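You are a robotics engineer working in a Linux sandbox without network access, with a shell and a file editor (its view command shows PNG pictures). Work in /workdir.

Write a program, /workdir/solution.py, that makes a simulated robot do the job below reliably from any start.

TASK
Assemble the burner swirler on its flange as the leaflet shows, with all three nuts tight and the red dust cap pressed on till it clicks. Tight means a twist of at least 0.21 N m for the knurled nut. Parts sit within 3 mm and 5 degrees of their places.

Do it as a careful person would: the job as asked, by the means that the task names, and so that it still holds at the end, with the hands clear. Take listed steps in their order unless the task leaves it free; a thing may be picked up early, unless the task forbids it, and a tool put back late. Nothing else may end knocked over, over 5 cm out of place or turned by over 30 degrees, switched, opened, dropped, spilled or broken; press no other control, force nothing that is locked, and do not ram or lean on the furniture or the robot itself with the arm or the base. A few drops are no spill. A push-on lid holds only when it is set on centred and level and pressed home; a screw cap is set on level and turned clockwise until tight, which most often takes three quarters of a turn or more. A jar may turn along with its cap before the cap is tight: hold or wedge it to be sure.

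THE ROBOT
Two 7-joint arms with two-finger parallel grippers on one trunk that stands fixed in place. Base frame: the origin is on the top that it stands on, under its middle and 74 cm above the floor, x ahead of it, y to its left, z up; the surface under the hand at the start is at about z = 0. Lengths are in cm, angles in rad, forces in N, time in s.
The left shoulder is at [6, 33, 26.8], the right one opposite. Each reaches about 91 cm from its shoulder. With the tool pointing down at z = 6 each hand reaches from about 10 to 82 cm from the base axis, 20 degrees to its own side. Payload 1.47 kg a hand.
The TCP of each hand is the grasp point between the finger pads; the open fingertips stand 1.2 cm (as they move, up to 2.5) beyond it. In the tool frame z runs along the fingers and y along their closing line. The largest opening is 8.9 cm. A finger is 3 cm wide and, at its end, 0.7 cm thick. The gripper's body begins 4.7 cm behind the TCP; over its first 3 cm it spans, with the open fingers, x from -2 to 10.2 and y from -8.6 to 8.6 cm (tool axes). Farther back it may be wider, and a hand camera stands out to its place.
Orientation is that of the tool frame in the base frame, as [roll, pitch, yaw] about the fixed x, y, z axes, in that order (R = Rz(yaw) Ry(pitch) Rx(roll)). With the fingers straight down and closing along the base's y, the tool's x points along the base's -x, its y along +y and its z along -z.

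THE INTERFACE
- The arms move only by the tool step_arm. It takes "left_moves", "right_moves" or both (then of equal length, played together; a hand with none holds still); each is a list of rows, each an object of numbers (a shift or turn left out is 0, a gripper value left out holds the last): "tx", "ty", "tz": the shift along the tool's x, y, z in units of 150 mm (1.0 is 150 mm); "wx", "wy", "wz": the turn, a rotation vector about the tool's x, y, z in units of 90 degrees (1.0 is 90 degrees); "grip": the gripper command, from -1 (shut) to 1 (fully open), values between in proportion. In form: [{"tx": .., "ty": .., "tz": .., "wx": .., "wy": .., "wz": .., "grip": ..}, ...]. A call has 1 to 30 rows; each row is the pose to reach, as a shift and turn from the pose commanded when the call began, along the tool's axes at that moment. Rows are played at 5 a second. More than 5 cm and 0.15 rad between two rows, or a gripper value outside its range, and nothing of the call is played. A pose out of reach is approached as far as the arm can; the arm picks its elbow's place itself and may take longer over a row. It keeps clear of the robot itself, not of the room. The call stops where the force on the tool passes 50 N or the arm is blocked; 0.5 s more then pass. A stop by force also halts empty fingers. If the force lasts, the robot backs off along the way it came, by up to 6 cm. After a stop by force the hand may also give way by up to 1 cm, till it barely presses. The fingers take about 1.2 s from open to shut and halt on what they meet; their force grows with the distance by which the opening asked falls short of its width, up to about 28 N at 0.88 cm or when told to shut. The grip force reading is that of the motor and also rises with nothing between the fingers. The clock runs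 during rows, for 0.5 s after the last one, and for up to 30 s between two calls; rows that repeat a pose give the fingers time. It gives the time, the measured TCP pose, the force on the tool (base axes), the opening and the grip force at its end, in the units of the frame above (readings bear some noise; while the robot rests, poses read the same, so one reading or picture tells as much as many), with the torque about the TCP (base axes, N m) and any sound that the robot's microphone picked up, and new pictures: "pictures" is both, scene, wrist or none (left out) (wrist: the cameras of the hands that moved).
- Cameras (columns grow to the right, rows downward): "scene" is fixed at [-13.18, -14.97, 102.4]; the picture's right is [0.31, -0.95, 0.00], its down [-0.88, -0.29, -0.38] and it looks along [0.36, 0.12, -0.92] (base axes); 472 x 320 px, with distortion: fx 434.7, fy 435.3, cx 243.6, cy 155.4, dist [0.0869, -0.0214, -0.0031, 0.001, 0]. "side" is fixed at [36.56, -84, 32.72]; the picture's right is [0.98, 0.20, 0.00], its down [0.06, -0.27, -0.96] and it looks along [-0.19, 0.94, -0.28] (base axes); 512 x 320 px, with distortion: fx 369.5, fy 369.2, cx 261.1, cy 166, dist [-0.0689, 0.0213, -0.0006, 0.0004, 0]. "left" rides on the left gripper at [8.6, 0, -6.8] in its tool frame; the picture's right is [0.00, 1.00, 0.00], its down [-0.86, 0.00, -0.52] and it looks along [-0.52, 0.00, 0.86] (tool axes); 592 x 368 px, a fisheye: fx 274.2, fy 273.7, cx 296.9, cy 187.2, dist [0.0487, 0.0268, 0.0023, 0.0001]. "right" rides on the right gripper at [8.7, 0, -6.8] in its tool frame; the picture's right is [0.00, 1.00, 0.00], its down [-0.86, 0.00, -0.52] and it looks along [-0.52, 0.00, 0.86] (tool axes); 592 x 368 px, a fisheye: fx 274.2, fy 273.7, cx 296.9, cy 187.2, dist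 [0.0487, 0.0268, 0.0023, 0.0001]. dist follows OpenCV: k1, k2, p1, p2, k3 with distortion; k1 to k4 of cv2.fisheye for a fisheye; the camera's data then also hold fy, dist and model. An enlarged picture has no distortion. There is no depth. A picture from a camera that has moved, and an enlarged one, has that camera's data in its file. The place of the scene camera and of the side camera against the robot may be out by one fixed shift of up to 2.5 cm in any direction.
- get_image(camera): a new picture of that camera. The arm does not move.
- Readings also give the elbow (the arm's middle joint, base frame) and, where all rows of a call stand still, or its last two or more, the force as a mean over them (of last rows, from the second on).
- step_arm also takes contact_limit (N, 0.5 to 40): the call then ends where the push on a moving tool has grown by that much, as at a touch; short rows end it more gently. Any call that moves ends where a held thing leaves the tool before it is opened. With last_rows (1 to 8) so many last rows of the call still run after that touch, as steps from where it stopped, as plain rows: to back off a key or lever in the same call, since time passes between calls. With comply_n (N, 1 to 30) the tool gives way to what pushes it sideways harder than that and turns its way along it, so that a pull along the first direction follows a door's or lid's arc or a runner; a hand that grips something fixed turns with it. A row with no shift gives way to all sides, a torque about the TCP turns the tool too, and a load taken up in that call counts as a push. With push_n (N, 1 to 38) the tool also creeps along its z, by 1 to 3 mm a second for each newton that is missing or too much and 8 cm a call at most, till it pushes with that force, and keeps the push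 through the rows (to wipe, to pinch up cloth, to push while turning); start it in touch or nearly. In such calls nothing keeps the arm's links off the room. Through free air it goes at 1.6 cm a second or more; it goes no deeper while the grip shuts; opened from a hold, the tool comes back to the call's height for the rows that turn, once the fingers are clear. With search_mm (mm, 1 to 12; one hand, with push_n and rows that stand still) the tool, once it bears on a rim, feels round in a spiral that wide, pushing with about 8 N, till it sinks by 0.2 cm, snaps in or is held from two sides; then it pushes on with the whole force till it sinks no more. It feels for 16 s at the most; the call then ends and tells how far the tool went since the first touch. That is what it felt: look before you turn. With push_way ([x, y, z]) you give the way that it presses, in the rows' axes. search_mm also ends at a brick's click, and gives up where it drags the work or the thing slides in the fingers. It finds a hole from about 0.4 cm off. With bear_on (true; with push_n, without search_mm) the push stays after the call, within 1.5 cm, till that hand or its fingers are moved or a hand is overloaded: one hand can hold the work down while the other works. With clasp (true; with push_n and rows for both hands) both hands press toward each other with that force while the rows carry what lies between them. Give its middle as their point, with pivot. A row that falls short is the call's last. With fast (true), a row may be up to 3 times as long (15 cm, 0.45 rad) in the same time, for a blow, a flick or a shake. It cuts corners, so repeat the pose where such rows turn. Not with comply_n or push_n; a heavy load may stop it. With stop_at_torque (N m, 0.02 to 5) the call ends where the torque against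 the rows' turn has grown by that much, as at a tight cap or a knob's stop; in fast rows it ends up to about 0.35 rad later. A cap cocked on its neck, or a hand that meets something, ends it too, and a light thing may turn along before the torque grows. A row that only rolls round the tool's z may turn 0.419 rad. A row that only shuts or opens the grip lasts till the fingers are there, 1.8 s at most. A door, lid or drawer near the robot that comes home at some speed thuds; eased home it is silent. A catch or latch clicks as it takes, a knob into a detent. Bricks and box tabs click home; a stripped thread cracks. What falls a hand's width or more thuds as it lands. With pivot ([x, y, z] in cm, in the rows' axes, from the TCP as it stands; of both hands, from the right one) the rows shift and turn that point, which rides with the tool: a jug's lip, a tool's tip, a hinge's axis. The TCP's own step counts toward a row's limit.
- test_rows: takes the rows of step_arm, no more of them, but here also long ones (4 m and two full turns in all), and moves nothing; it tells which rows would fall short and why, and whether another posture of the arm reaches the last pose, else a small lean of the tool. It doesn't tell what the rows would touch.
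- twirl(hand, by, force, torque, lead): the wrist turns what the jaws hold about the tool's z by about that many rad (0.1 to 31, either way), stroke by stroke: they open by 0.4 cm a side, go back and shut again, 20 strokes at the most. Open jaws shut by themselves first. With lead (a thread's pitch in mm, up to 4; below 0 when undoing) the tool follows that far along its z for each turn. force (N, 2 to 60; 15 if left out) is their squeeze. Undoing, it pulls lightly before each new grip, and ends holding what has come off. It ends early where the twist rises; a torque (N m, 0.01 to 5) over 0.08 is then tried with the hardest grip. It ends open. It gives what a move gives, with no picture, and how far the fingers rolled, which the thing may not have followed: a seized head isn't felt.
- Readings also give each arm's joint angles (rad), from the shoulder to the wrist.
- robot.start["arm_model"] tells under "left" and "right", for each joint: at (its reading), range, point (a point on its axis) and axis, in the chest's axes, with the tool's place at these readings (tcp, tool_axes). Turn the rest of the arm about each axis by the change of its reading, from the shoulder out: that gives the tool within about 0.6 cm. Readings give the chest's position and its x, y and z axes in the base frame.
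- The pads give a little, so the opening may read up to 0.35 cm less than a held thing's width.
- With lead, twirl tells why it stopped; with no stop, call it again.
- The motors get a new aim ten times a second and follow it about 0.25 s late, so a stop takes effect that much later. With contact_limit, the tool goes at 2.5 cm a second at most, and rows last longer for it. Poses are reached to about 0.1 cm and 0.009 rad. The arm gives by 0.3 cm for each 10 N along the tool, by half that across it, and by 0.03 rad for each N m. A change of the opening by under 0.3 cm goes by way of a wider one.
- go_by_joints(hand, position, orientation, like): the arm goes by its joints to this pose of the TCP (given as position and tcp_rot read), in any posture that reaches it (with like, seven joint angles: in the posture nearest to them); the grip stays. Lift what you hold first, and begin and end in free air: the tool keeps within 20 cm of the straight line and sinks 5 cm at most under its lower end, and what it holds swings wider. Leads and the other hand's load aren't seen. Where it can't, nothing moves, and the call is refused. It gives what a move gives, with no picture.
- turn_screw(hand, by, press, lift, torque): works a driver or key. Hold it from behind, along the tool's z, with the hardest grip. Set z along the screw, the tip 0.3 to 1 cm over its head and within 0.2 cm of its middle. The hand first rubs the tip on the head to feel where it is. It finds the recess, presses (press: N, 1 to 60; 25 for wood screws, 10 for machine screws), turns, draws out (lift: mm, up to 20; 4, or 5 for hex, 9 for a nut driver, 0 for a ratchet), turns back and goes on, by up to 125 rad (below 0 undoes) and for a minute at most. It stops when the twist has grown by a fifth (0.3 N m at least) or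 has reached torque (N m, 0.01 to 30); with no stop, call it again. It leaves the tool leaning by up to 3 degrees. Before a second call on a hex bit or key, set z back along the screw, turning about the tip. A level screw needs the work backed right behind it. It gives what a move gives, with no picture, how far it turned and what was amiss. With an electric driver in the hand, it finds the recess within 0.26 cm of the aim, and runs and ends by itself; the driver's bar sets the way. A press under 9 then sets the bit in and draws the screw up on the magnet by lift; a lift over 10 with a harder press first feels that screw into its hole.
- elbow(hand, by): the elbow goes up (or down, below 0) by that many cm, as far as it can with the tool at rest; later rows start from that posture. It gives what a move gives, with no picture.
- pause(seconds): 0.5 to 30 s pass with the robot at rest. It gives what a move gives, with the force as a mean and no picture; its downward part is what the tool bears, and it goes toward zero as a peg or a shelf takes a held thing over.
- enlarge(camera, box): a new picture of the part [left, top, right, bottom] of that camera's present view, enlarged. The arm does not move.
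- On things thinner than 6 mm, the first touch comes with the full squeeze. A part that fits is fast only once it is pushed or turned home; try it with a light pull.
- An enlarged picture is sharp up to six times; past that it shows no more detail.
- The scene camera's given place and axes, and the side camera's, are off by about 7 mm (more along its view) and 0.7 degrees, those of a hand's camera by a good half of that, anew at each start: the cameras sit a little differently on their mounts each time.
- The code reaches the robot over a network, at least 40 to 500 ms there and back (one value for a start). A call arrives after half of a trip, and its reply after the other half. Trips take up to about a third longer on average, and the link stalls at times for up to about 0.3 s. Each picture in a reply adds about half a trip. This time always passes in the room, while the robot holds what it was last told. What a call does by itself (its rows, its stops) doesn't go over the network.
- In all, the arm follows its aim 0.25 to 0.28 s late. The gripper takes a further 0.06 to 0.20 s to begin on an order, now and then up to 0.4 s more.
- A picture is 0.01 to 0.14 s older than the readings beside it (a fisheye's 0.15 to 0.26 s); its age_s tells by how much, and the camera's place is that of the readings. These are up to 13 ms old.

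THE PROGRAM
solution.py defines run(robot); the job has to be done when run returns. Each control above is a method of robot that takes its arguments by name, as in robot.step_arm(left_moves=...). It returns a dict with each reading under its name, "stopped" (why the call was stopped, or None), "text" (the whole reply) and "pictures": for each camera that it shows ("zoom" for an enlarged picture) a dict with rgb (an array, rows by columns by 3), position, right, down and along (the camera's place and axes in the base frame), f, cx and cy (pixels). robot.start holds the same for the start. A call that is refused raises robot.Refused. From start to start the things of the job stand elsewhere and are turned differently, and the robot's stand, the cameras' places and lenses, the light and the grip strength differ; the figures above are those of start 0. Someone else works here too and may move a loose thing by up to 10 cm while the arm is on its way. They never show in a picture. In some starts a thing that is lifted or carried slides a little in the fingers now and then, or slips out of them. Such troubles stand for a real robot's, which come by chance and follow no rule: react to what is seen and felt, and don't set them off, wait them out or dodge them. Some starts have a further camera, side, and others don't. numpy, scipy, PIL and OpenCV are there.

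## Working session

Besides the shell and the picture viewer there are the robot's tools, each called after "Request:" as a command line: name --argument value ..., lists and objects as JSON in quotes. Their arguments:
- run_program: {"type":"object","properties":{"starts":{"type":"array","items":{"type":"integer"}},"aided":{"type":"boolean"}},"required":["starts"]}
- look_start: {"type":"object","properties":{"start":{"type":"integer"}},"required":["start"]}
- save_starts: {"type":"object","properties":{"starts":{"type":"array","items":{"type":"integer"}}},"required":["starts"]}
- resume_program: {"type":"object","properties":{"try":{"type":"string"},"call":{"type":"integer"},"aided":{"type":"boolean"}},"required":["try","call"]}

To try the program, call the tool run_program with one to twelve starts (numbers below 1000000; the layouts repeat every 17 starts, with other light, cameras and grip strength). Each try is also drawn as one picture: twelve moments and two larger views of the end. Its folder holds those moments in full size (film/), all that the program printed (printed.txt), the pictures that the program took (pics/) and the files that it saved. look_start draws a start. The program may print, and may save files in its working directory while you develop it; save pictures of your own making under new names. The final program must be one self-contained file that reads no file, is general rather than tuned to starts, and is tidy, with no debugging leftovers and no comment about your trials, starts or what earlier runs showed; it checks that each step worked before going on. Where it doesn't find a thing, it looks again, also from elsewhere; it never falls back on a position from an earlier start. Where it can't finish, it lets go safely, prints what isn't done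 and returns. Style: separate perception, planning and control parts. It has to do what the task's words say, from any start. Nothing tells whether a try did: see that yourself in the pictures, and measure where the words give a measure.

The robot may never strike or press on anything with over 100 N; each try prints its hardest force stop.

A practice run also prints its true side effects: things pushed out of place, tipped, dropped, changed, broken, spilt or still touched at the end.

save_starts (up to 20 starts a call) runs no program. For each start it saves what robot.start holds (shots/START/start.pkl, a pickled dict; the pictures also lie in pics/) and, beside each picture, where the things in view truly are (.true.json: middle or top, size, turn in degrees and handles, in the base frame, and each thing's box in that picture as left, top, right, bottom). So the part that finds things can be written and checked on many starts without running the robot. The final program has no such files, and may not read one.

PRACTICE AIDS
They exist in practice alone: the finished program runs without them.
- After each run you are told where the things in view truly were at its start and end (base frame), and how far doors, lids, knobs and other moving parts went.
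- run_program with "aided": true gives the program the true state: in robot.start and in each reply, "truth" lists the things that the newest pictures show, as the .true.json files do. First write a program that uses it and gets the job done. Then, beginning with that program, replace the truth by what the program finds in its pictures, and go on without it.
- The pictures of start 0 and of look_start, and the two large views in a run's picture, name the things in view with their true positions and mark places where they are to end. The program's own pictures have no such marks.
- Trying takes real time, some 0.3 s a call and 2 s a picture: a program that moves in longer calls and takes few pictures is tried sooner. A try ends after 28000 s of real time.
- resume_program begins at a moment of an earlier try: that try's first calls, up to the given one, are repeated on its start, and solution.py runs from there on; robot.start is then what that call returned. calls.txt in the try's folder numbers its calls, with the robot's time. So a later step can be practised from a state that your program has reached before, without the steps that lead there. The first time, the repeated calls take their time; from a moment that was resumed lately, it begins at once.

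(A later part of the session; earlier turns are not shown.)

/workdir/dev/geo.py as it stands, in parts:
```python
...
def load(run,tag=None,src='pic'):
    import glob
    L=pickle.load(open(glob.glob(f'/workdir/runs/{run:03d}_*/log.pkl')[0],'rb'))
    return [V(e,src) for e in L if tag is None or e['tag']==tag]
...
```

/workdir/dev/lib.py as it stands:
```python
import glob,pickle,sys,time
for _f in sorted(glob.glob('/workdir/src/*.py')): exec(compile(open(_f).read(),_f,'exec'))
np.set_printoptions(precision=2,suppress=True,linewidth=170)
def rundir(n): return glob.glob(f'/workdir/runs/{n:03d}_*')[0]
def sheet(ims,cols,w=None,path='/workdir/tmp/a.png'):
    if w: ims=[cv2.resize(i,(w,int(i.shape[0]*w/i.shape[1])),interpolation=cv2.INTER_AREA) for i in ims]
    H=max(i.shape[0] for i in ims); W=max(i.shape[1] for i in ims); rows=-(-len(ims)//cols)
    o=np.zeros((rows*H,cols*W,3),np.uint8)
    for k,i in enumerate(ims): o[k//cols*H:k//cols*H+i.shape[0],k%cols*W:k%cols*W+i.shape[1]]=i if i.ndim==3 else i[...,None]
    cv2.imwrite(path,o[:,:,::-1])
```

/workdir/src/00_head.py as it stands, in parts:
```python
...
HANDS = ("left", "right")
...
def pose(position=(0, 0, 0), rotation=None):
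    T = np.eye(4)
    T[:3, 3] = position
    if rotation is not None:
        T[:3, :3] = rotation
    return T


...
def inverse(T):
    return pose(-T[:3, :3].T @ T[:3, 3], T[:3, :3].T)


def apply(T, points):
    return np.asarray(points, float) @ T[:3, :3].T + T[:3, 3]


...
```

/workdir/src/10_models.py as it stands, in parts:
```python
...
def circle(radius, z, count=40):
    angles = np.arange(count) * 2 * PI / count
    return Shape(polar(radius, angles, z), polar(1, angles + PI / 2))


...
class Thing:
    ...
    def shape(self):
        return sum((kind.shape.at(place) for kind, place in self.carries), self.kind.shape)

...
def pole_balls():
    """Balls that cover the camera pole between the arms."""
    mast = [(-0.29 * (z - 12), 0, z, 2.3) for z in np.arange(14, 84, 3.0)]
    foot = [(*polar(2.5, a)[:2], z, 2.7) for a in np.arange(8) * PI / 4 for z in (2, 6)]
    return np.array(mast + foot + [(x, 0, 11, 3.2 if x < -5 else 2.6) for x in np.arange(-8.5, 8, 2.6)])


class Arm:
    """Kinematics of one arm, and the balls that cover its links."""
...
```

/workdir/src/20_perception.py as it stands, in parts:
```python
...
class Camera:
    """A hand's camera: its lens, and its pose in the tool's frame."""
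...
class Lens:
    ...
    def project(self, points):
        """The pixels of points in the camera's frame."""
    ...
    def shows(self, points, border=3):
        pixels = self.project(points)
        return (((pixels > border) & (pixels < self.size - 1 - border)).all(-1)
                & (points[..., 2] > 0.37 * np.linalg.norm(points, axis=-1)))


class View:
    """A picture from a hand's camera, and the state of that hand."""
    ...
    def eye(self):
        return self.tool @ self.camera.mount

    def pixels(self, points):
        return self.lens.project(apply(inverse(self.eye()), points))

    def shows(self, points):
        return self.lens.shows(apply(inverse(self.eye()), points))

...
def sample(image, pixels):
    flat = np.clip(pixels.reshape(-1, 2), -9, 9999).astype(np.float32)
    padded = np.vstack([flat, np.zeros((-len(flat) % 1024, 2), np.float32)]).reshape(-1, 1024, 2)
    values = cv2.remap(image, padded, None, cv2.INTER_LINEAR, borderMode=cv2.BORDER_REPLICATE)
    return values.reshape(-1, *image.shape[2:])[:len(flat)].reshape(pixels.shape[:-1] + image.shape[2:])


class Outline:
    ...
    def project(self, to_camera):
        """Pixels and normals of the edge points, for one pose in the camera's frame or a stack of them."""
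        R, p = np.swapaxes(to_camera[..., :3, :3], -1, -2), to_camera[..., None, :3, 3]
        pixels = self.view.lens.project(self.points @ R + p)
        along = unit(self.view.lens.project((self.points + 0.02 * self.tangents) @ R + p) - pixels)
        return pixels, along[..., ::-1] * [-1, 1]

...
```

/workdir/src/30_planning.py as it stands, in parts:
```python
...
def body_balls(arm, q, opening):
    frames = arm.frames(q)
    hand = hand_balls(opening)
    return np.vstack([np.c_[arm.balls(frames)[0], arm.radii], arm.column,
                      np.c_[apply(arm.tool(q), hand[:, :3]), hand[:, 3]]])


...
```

```bash
cd /workdir
cat >> dev/lib.py <<'E'
def survey(n):
    return pickle.load(open(sorted(glob.glob(f'/workdir/runs/01[678]_start{n}/survey.pkl'))[0],'rb'))
SURVEYS=list(range(17))+[17,19,23,33]
E
cat > tmp/v.py <<'E'
exec(open('/workdir/dev/lib.py').read())
d=survey(int(sys.argv[1]))
sheet([np.asarray(e['pic']['rgb']) for e in d['log']],4,480)
for t in d['truth']:
    if 'vane' not in t['name'] or 'swirl' not in t['name']: print(t['name'],t['centre'],t.get('size'),t.get('turn'), [k for k in t])
E
python3 tmp/v.py 16
```

```text
burner flange [25.3, 10.5, 3.5] [18.8, 18.8, 7.0] None ['name', 'centre', 'size', 'yaw', 'tilt', 'foot_top_z']
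hub cone [44.6, 13.4, 1.6] [3.4, 3.4, 3.2] None ['name', 'centre', 'size', 'yaw', 'tilt', 'foot_top_z']
fuel nozzle [23.0, 29.6, 1.6] [2.0, 2.0, 3.2] None ['name', 'centre', 'size', 'yaw', 'tilt', 'foot_top_z']
outlet cover [14.4, -15.3, 2.0] [16.5, 16.4, 4.0] None ['name', 'centre', 'size', 'yaw', 'tilt', 'foot_top_z']
copper seal ring [51.4, 51.8, 0.5] [5.6, 5.6, 0.9] None ['name', 'centre', 'size', 'yaw', 'tilt', 'foot_top_z']
knurled nut [-8.3, 3.1, 0.8] [2.8, 2.8, 1.6] None ['name', 'centre', 'size', 'yaw', 'tilt', 'foot_top_z']
knurled nut [-5.3, -14.9, 0.8] [2.8, 2.8, 1.6] None ['name', 'centre', 'size', 'yaw', 'tilt', 'foot_top_z']
```

View /workdir/tmp/a.png

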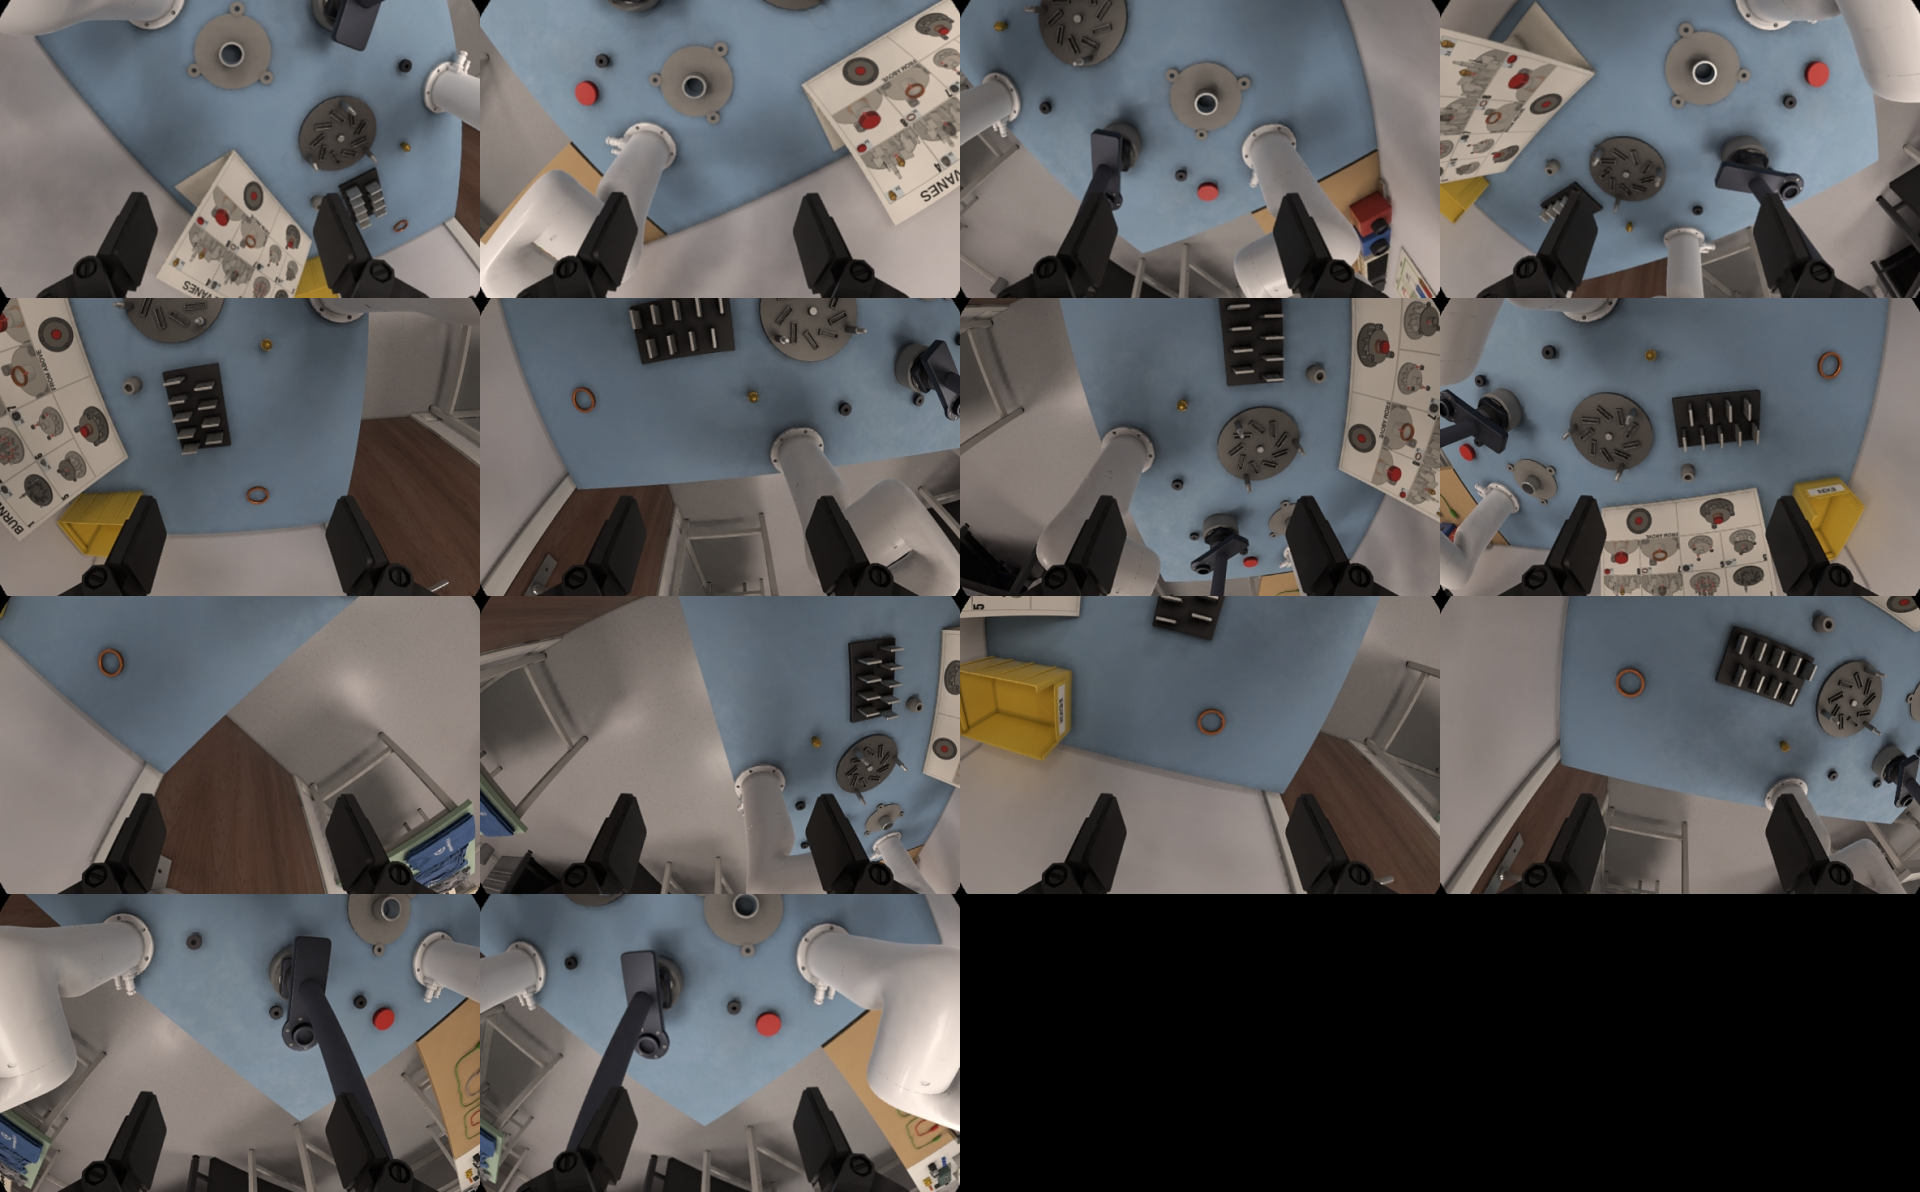

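```bash
cd /workdir && cat > tmp/v.py <<'E'
exec(open('/workdir/dev/lib.py').read())
ims=[]
for n in SURVEYS[:20]:
    d=survey(n); ims.append(np.asarray(d['log'][7]['pic']['rgb']))
sheet(ims,4,480)
E
python3 tmp/v.py
```

```text
(no output)
```

View /workdir/tmp/a.png

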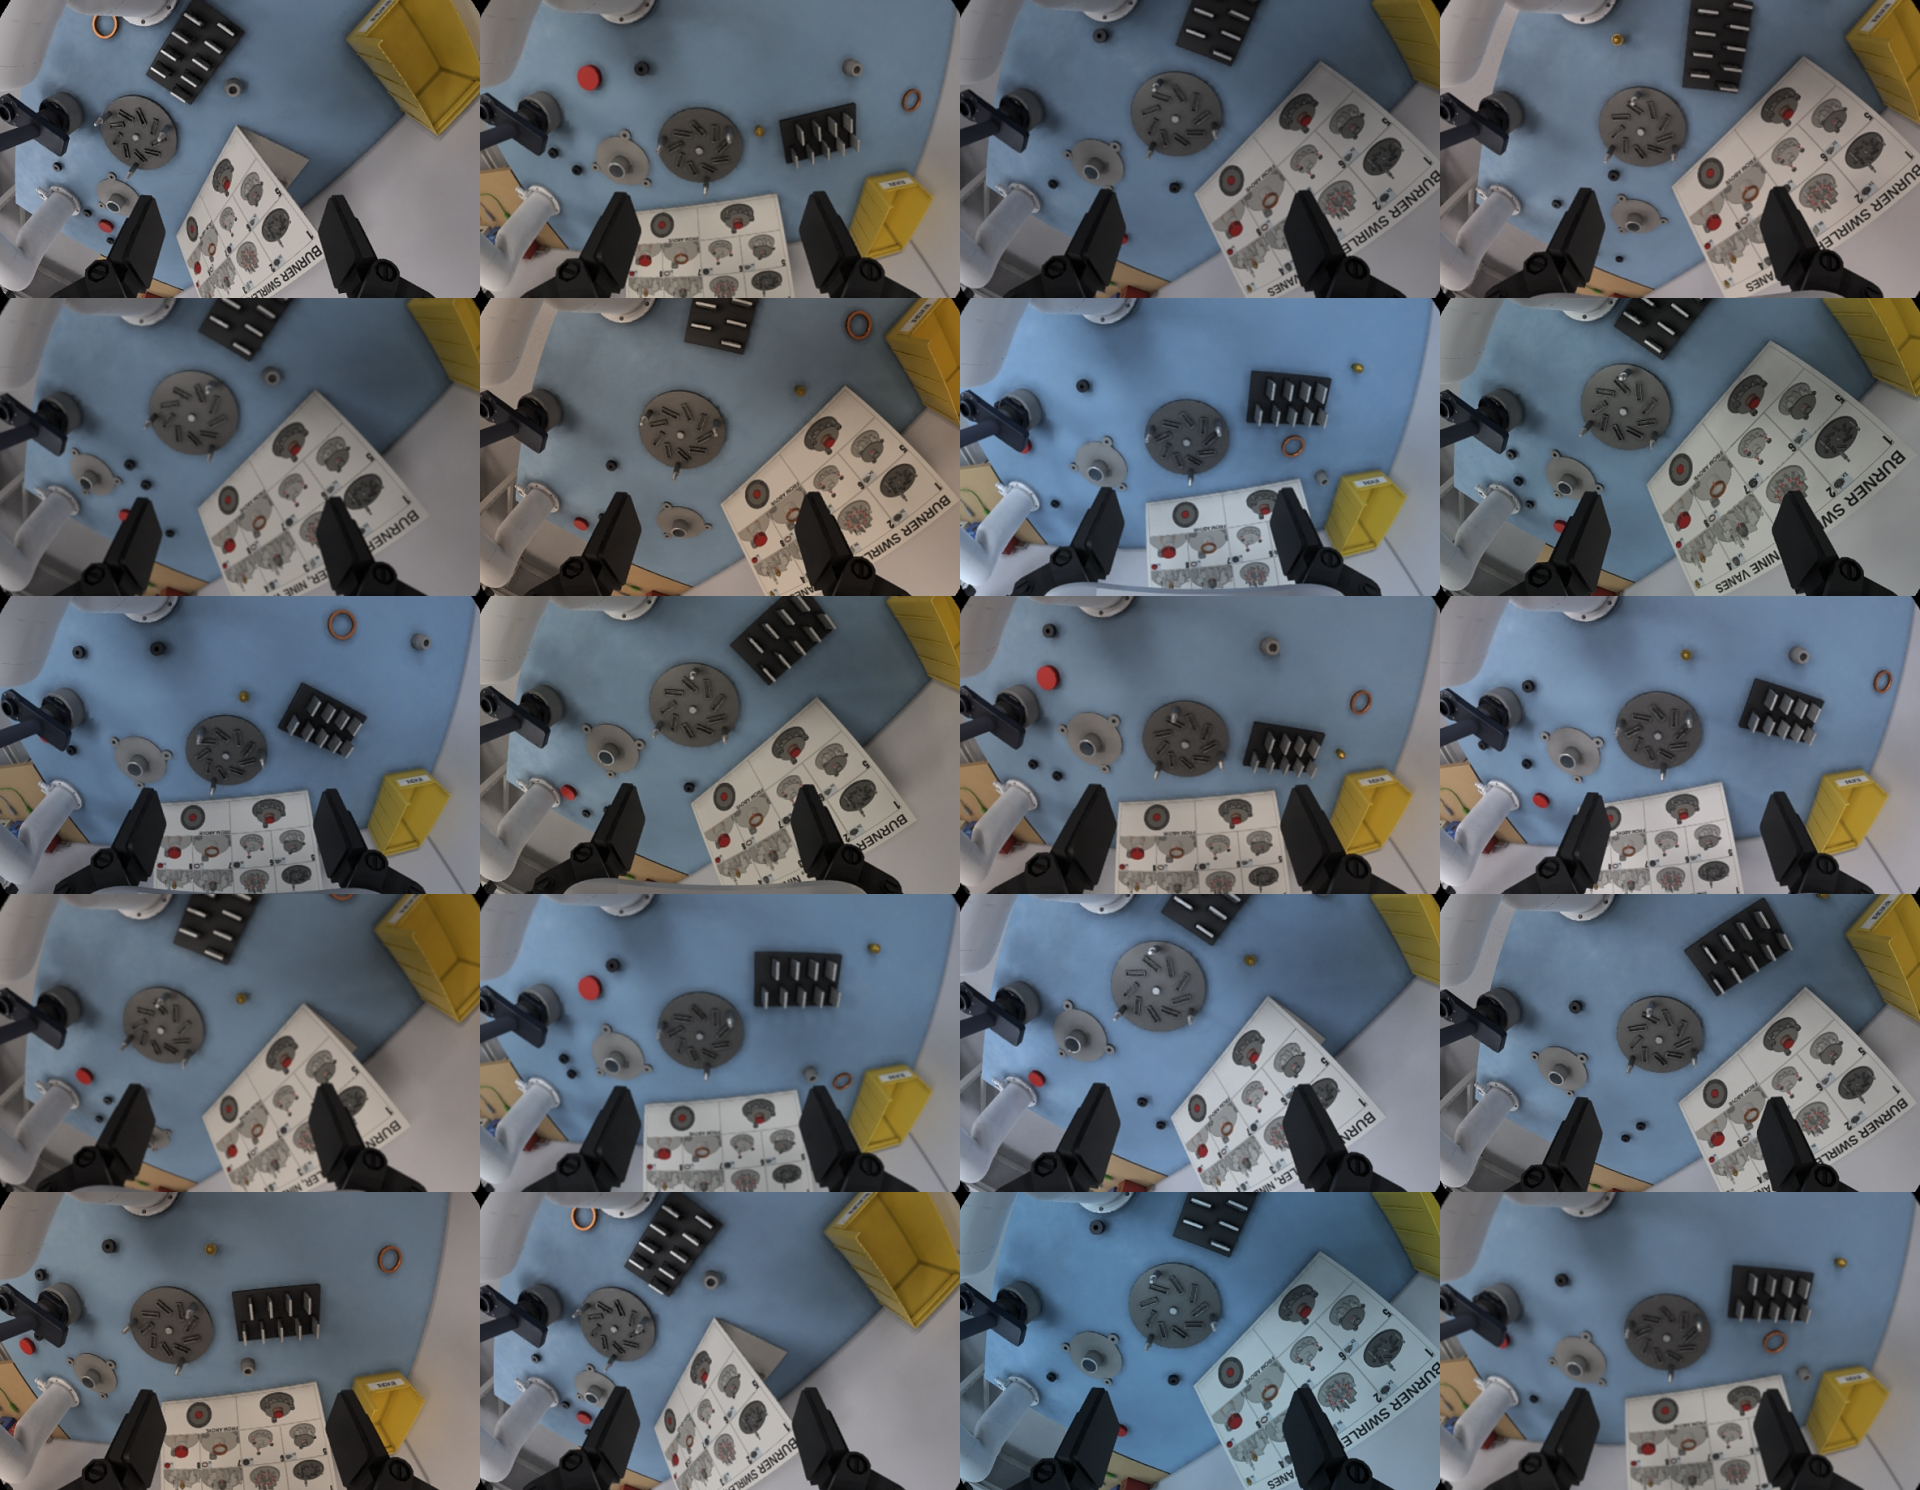

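```bash
cd /workdir && cat > tmp/v.py <<'E'
exec(open('/workdir/dev/lib.py').read())
ims=[]
for n in SURVEYS[:20]:
    d=survey(n); im=cv2.GaussianBlur(np.asarray(d['log'][2 if n%2 else 7]['pic']['rgb'],np.float32),(0,0),0.8)
    c=(im[...,2]-im[...,0])/(im[...,2]+im[...,0]+20)
    ims.append(cv2.applyColorMap(np.clip((c+0.15)/0.55*255,0,255).astype(np.uint8),cv2.COLORMAP_TURBO)[...,::-1])
sheet(ims,4,480)
E
python3 tmp/v.py
```

```text
(no output)
```

View /workdir/tmp/a.png

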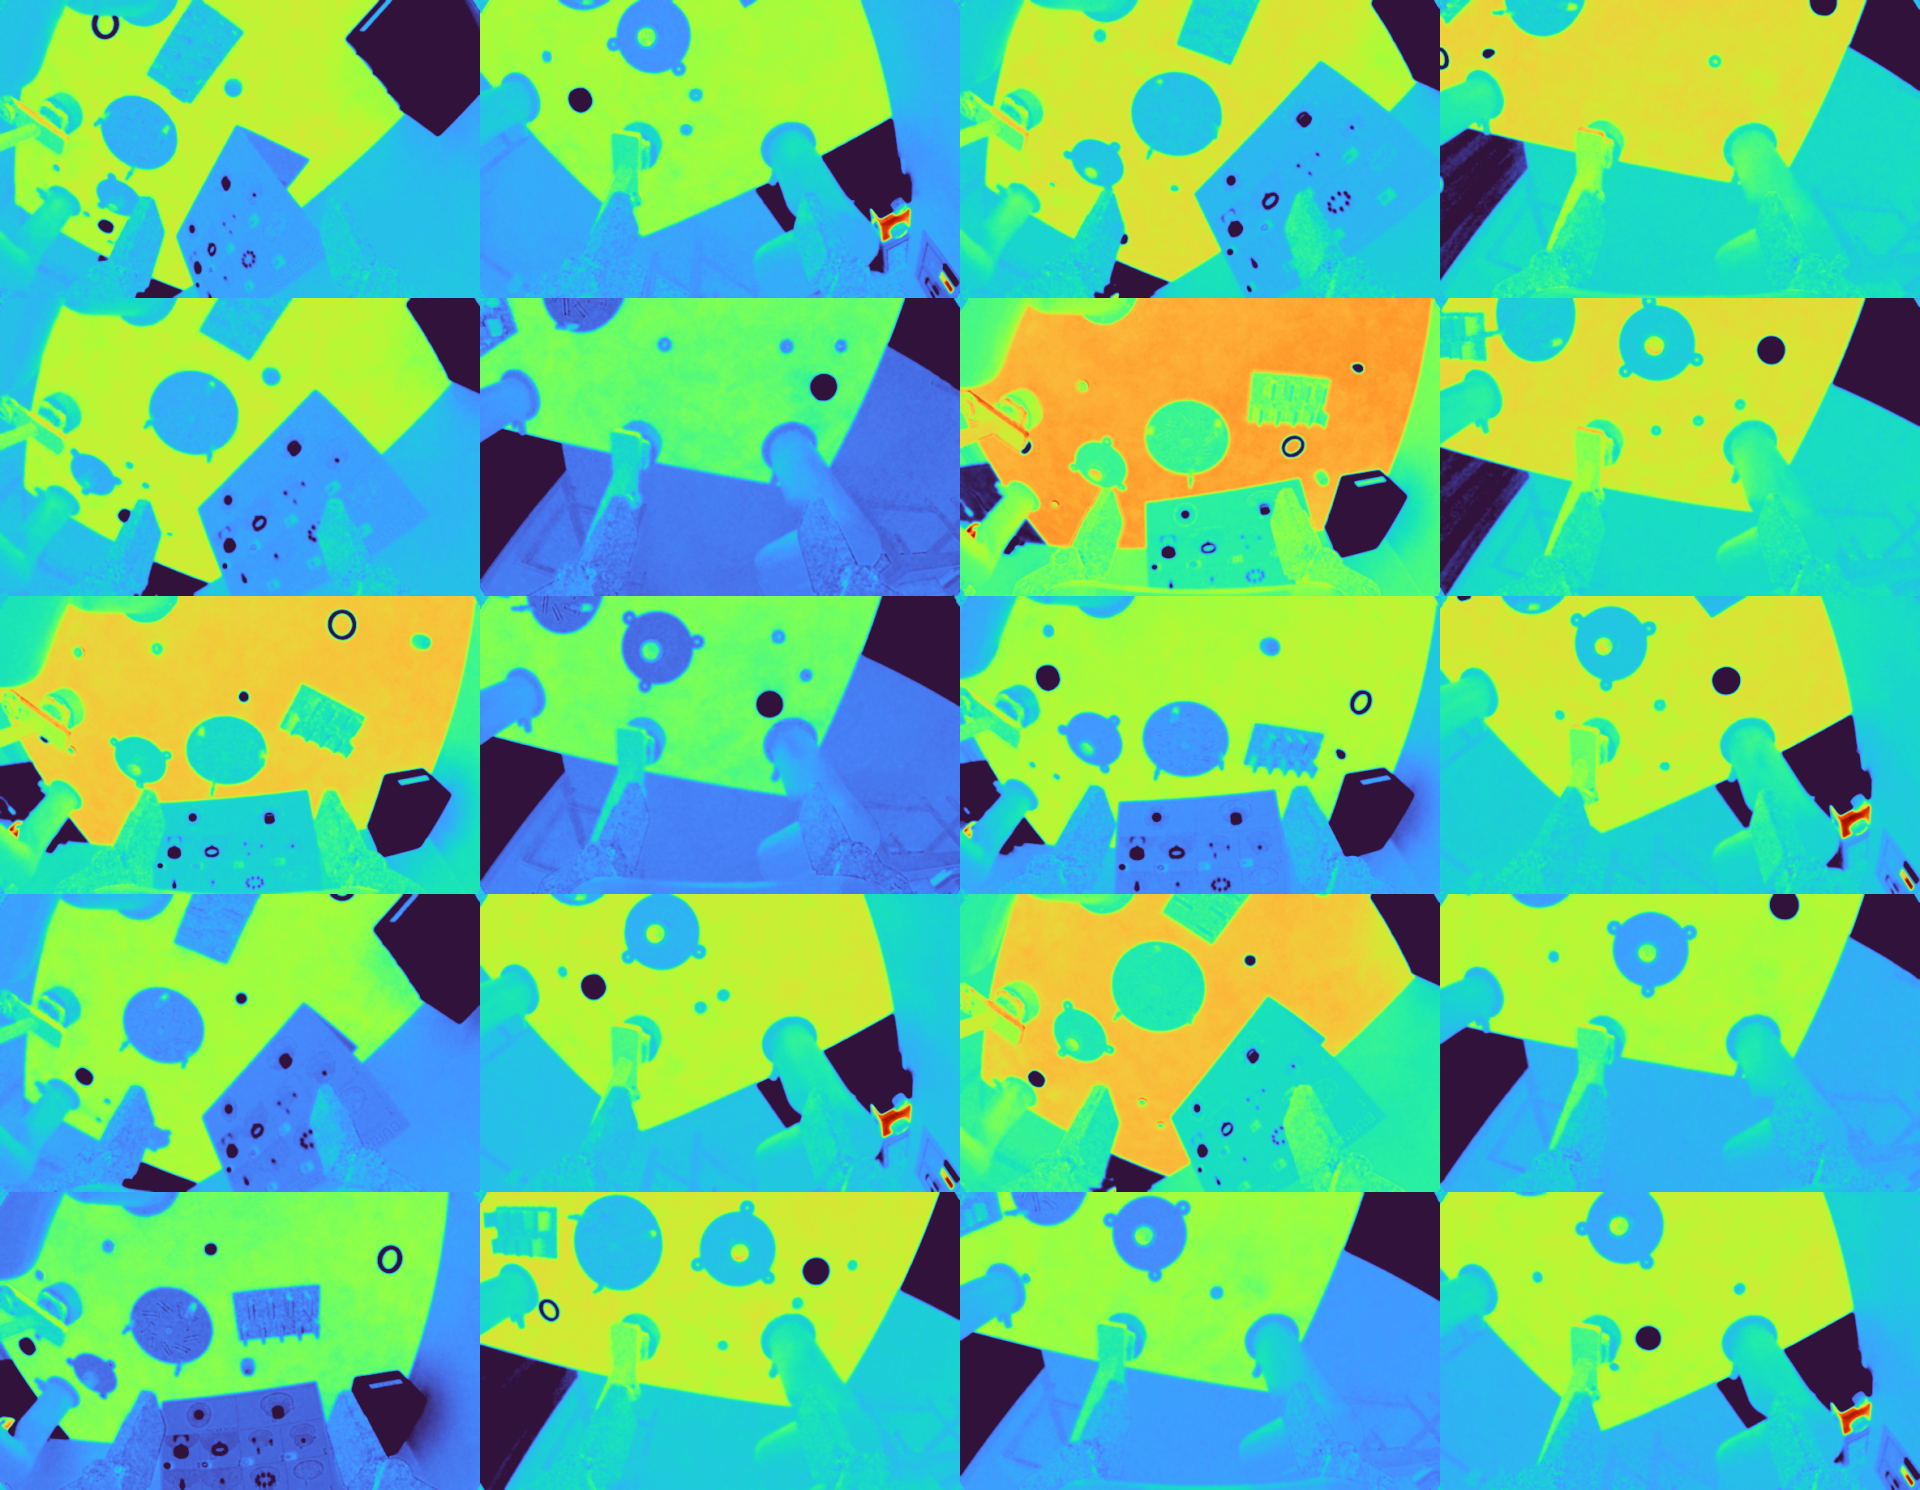

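```bash
cd /workdir && cat > tmp/v.py <<'E'
exec(open('/workdir/dev/lib.py').read())
from scipy.signal import find_peaks
for n in SURVEYS:
    d=survey(n); out=[]
    for e in d['log']:
        im=cv2.GaussianBlur(np.asarray(e['pic']['rgb'],np.float32),(0,0),0.8)
        c=(im[...,2]-im[...,0])/(im[...,2]+im[...,0]+20)
        h,ed=np.histogram(c,np.arange(-0.3,0.6,0.005)); h=ndimage.gaussian_filter1d(h/h.sum(),2)
        p,_=find_peaks(h,height=0.006); m=ed[p[-1]]
        sel=np.abs(c-m)<0.05
        out.append(f"{e['hand'][0]}{m:.2f}/{np.median(im[sel].mean(-1)):.0f}")
    print(n,' '.join(out))
print(d['log'][0]['pic'].keys(), d['log'][0]['readings'].keys())
E
python3 tmp/v.py
```

```text
0 r0.14/141 r0.14/148 r0.13/152 r0.14/152 l0.16/108 l0.15/111 l0.15/104 l0.15/109 l0.15/110 l0.15/105 l0.15/97 l0.14/104 l0.15/125 r0.14/146
1 r0.13/107 r0.13/115 r0.13/115 r0.13/115 l0.12/114 l0.12/117 l0.12/126 l0.12/109 l0.12/121 l0.12/109 l0.12/116 l0.12/117 l0.11/129 r0.13/121
2 r0.19/118 r0.19/127 r0.18/137 r0.19/123 l0.18/84 l0.17/93 l0.17/92 l0.17/98 l0.17/81 l0.17/95 l0.17/79 l0.16/89 l0.17/102 r0.18/122
3 r0.18/115 r0.18/115 r0.18/118 r0.18/120 l0.13/105 l0.13/98 l0.13/110 l0.13/114 l0.13/99 l0.13/100 l0.13/97 l0.12/105 l0.13/115 r0.18/119
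4 r0.16/109 r0.16/114 r0.16/117 r0.16/114 l0.15/98 l0.15/98 l0.15/114 l0.15/95 l0.15/100 l0.15/109 l0.15/86 l0.14/98 l0.15/112 r0.16/116
5 r0.09/101 r0.09/106 r0.09/102 r0.09/106 l0.07/97 l0.06/95 l0.07/127 l0.07/106 l0.07/95 l0.07/109 l0.07/101 l0.06/106 l0.07/113 r0.09/109
6 r0.20/120 r0.20/131 r0.19/118 r0.19/121 l0.23/130 l0.23/138 l0.23/135 l0.23/127 l0.24/131 l0.23/117 l0.23/116 l0.23/121 l0.23/145 r0.19/130
7 r0.18/121 r0.18/119 r0.17/127 r0.18/125 l0.18/101 l0.17/103 l0.17/115 l0.17/106 l0.17/94 l0.17/99 l0.17/97 l0.16/93 l0.17/120 r0.18/135
8 r0.22/107 r0.21/124 r0.21/114 r0.21/125 l0.20/108 l0.19/118 l0.19/113 l0.20/112 l0.20/100 l0.20/103 l0.19/101 l0.19/99 l0.19/123 r0.21/129
9 r0.10/123 r0.10/146 r0.09/137 r0.10/150 l0.12/101 l0.12/96 l0.12/110 l0.12/104 l0.12/92 l0.12/94 l0.12/94 l0.11/102 l0.12/116 r0.09/140
10 r0.14/121 r0.14/126 r0.13/123 r0.13/118 l0.14/117 l0.13/116 l0.13/115 l0.14/114 l0.14/100 l0.13/112 l0.13/113 l0.13/115 l0.13/116 r0.13/113
11 r0.17/129 r0.17/158 r0.17/140 r0.16/149 l0.17/118 l0.17/124 l0.17/129 l0.17/126 l0.18/123 l0.17/125 l0.17/116 l0.17/135 l0.16/143 r0.16/141
12 r0.16/132 r0.16/128 r0.16/126 r0.16/122 l0.13/93 l0.12/91 l0.12/105 l0.12/103 l0.13/91 l0.12/96 l0.12/92 l0.12/97 l0.12/99 r0.16/119
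13 r0.16/143 r0.15/169 r0.15/162 r0.15/170 l0.19/115 l0.18/121 l0.18/128 l0.19/117 l0.19/113 l0.19/112 l0.18/112 l0.18/125 l0.18/124 r0.15/142
14 r0.19/121 r0.19/118 r0.19/125 r0.19/121 l0.21/106 l0.21/97 l0.21/128 l0.21/120 l0.21/108 l0.21/104 l0.21/107 l0.20/109 l0.21/119 r0.19/131
15 r0.14/119 r0.14/127 r0.14/122 r0.14/123 l0.18/98 l0.17/105 l0.17/121 l0.17/116 l0.18/102 l0.17/106 l0.17/101 l0.17/107 l0.17/109 r0.14/103
16 r0.11/115 r0.11/127 r0.10/111 r0.10/124 l0.10/97 l0.10/99 l0.09/99 l0.10/103 l0.10/103 l0.10/102 l0.10/94 l0.09/99 l0.09/115 r0.10/122
17 r0.17/135 r0.16/148 r0.16/145 r0.16/145 l0.17/112 l0.16/118 l0.16/125 l0.16/110 l0.17/116 l0.16/115 l0.16/116 l0.16/109 l0.16/135 r0.16/139
19 r0.12/127 r0.12/137 r0.12/143 r0.12/136 l0.29/104 l0.28/120 l0.28/126 l0.28/114 l0.29/100 l0.28/111 l0.28/106 l0.28/105 l0.28/122 r0.12/129
23 r0.15/110 r0.15/115 r0.15/104 r0.15/109 l0.17/95 l0.16/108 l0.16/107 l0.17/112 l0.17/103 l0.16/101 l0.16/91 l0.16/110 l0.16/117 r0.14/113
33 r0.18/116 r0.18/120 r0.18/124 r0.18/120 l0.18/127 l0.17/134 l0.17/137 l0.18/130 l0.18/134 l0.17/137 l0.18/123 l0.17/140 l0.17/148 r0.17/133
dict_keys(['position', 'right', 'down', 'along', 'f', 'cx', 'cy', 'fy', 'dist', 'model', 'age_s', 'rgb']) dict_keys(['stopped', 'text', 'clock', 'left_position', 'left_tcp_rot', 'left_force', 'left_mean force', 'left_moment', 'left_opening', 'left_finger_force', 'left_joint angles', 'left_elbow', 'right_position', 'right_tcp_rot', 'right_force', 'right_mean force', 'right_moment', 'right_opening', 'right_finger_force', 'right_joint angles', 'right_elbow', 'chest position', 'chest axes'])
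```

```bash
cd /workdir && cat > src/25_survey.py <<'E'


# ======================================================================
# Perception, from above: the table, what stands in the way, and where the parts are
# ======================================================================

def blueness(rgb):
    return (rgb[..., 2] - rgb[..., 0]) / (rgb[..., 2] + rgb[..., 0] + 20)


def table_blueness(views):
    """The table's top is the bluest large area in a camera's pictures."""
    bins = np.arange(-0.3, 0.6, 0.005)
    counts = np.histogram([blueness(view.rgb) for view in views], bins)[0]
    shares = ndimage.gaussian_filter1d(counts / counts.sum(), 2)
    return bins[np.nonzero((shares == ndimage.maximum_filter1d(shares, 7)) & (shares > 0.01))[0][-1]]


def local_mean(values, mask, blur):
    small = cv2.resize(np.dstack([values * mask[..., None], mask]), None, fx=0.25, fy=0.25, interpolation=cv2.INTER_AREA)
    small = cv2.GaussianBlur(small, (0, 0), blur / 4) + 0.01 * cv2.GaussianBlur(small, (0, 0), blur) + 1e-6
    return cv2.resize(small[..., :-1] / small[..., -1:], mask.shape[::-1])


def relative_colours(view):
    """The picture divided by the colour that the table has nearby, and where it shows the table."""
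    rgb = cv2.GaussianBlur(view.rgb, (0, 0), 0.7)
    bare = np.abs(blueness(rgb) - view.camera.blue) < 0.06
    for blur in (40, 16):
        colours = rgb / local_mean(rgb, bare.astype(np.float32), blur)
        bare &= colours.mean(2) > 0.68
    return colours, bare
E
cat >> dev/lib.py <<'E'
def readtool(r,h): return pose(r[h+'_position'],Rotation.from_euler('xyz',r[h+'_tcp_rot']).as_matrix())
def load_views(n):
    d=survey(n); st=d['start']
    cams={h:Camera(st['pictures'][h],readtool(st,h)) for h in HANDS}
    arms={h:Arm(st['arm_model'][h],st['chest position']) for h in HANDS}
    views=[]
    for e in d['log']:
        r=e['readings']; h=e['hand']
        v=View(e['pic'],cams[h],readtool(r,h),r[h+'_opening']); v.hand=h; v.tag=e['tag']
        v.robot=np.vstack([pole_balls()]+[body_balls(arms[k],np.array(r[k+'_joint angles']),r[k+'_opening']) for k in HANDS])
        views.append(v)
    for h in HANDS: cams[h].blue=table_blueness([v for v in views if v.hand==h and v.tag=='s1'])
    return d,cams,arms,views
E
cat > tmp/v.py <<'E'
exec(open('/workdir/dev/lib.py').read())
ims=[]
for n in (19,5,6,4):
    d,cams,arms,views=load_views(n)
    for k in (2,5,7):
        t=time.time(); c,b=relative_colours(views[k]); 
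        ims.append(np.clip(c*[95,115,130],0,255).astype(np.uint8)) 
        if k==7: ims.append((b*255).astype(np.uint8))
print(time.time()-t)
sheet(ims,4,480)
E
python3 tmp/v.py
```

```text
0.02137446403503418
```

View /workdir/tmp/a.png

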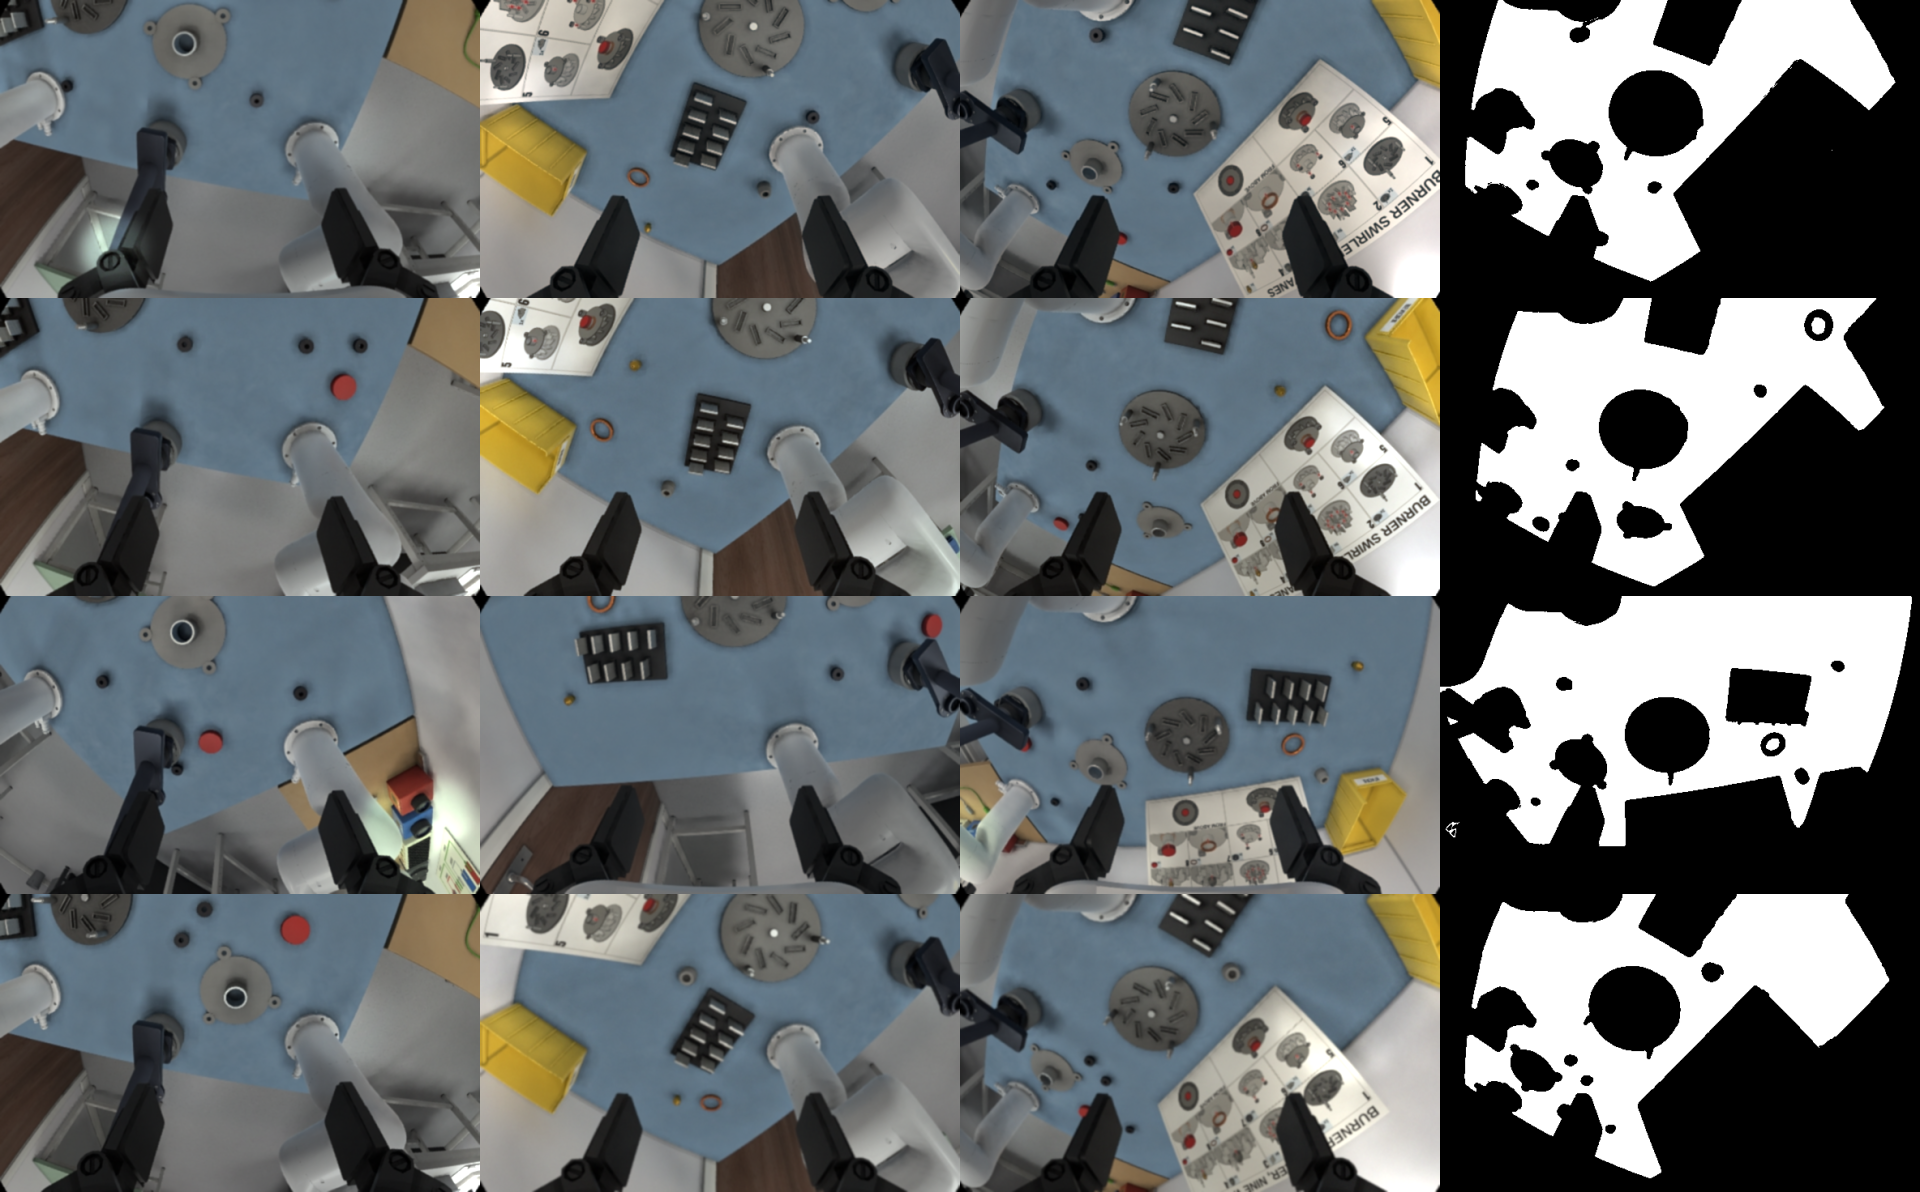

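```bash
cd /workdir && cat >> src/25_survey.py <<'E'


def unscreened(view):
    """Where the picture does not show the robot itself."""
    mask = np.ones(view.rgb.shape[:2], np.uint8)
    middles = apply(inverse(view.eye()), view.robot[:, :3])
    for middle, pixel, radius in zip(middles, view.lens.project(middles), view.robot[:, 3]):
        distance = np.linalg.norm(middle)
        if middle[2] > 0.25 * distance and distance > radius + 2:
            size = view.lens.focal[0] * np.arcsin(min(1.0, (radius + 8 / distance) / distance))
            cv2.circle(mask, tuple(pixel.astype(int)), int(size), 0, -1)
    return mask > 0


class TopView:
    """The table's top as some wide views show it together."""

    CELL = 0.25

    def __init__(self, views, low=(-40, -80), high=(105, 110)):
        self.low = np.array(low, float)
        x, y = (np.arange(a, b, self.CELL) for a, b in zip(low, high))
        self.cells = np.stack(np.meshgrid(x, y, [0.0], indexing="ij"), -1)[:, :, 0]
        self.views = views
        self.bare = np.zeros(self.cells.shape[:2], np.float32)
        self.detail = np.zeros_like(self.bare)
        for view in views:
            colours, bare = relative_colours(view)
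            free = unscreened(view)
            ray = self.cells - view.eye()[:3, 3]
            distance = np.linalg.norm(ray, axis=-1)
            shown = view.shows(self.cells) & (-ray[..., 2] > 0.42 * distance)
            values = sample(np.dstack([bare, free]).astype(np.float32), view.pixels(self.cells)) * shown[..., None]
            self.bare = np.maximum(self.bare, values[..., 0] * values[..., 1])
            self.detail = np.maximum(self.detail, values[..., 1] * view.lens.focal[0] * np.sqrt(-ray[..., 2] / distance ** 3))
E
cat > tmp/v.py <<'E'
exec(open('/workdir/dev/lib.py').read())
ims=[]
for n in (0,1,2,5,6,16):
    d,cams,arms,views=load_views(n)
    t=time.time(); tv=TopView(views[:8]); print(time.time()-t)
    im=np.dstack([tv.bare*255,np.clip(tv.detail*40,0,255),(tv.detail==0)*255]).astype(np.uint8)[::-1,::-1]
    ims.append(im)
sheet(ims,3,640)
E
python3 tmp/v.py
```

```text
1.1918044090270996
1.2013344764709473
1.3145897388458252
1.176269769668579
1.2036762237548828
1.1768267154693604
```

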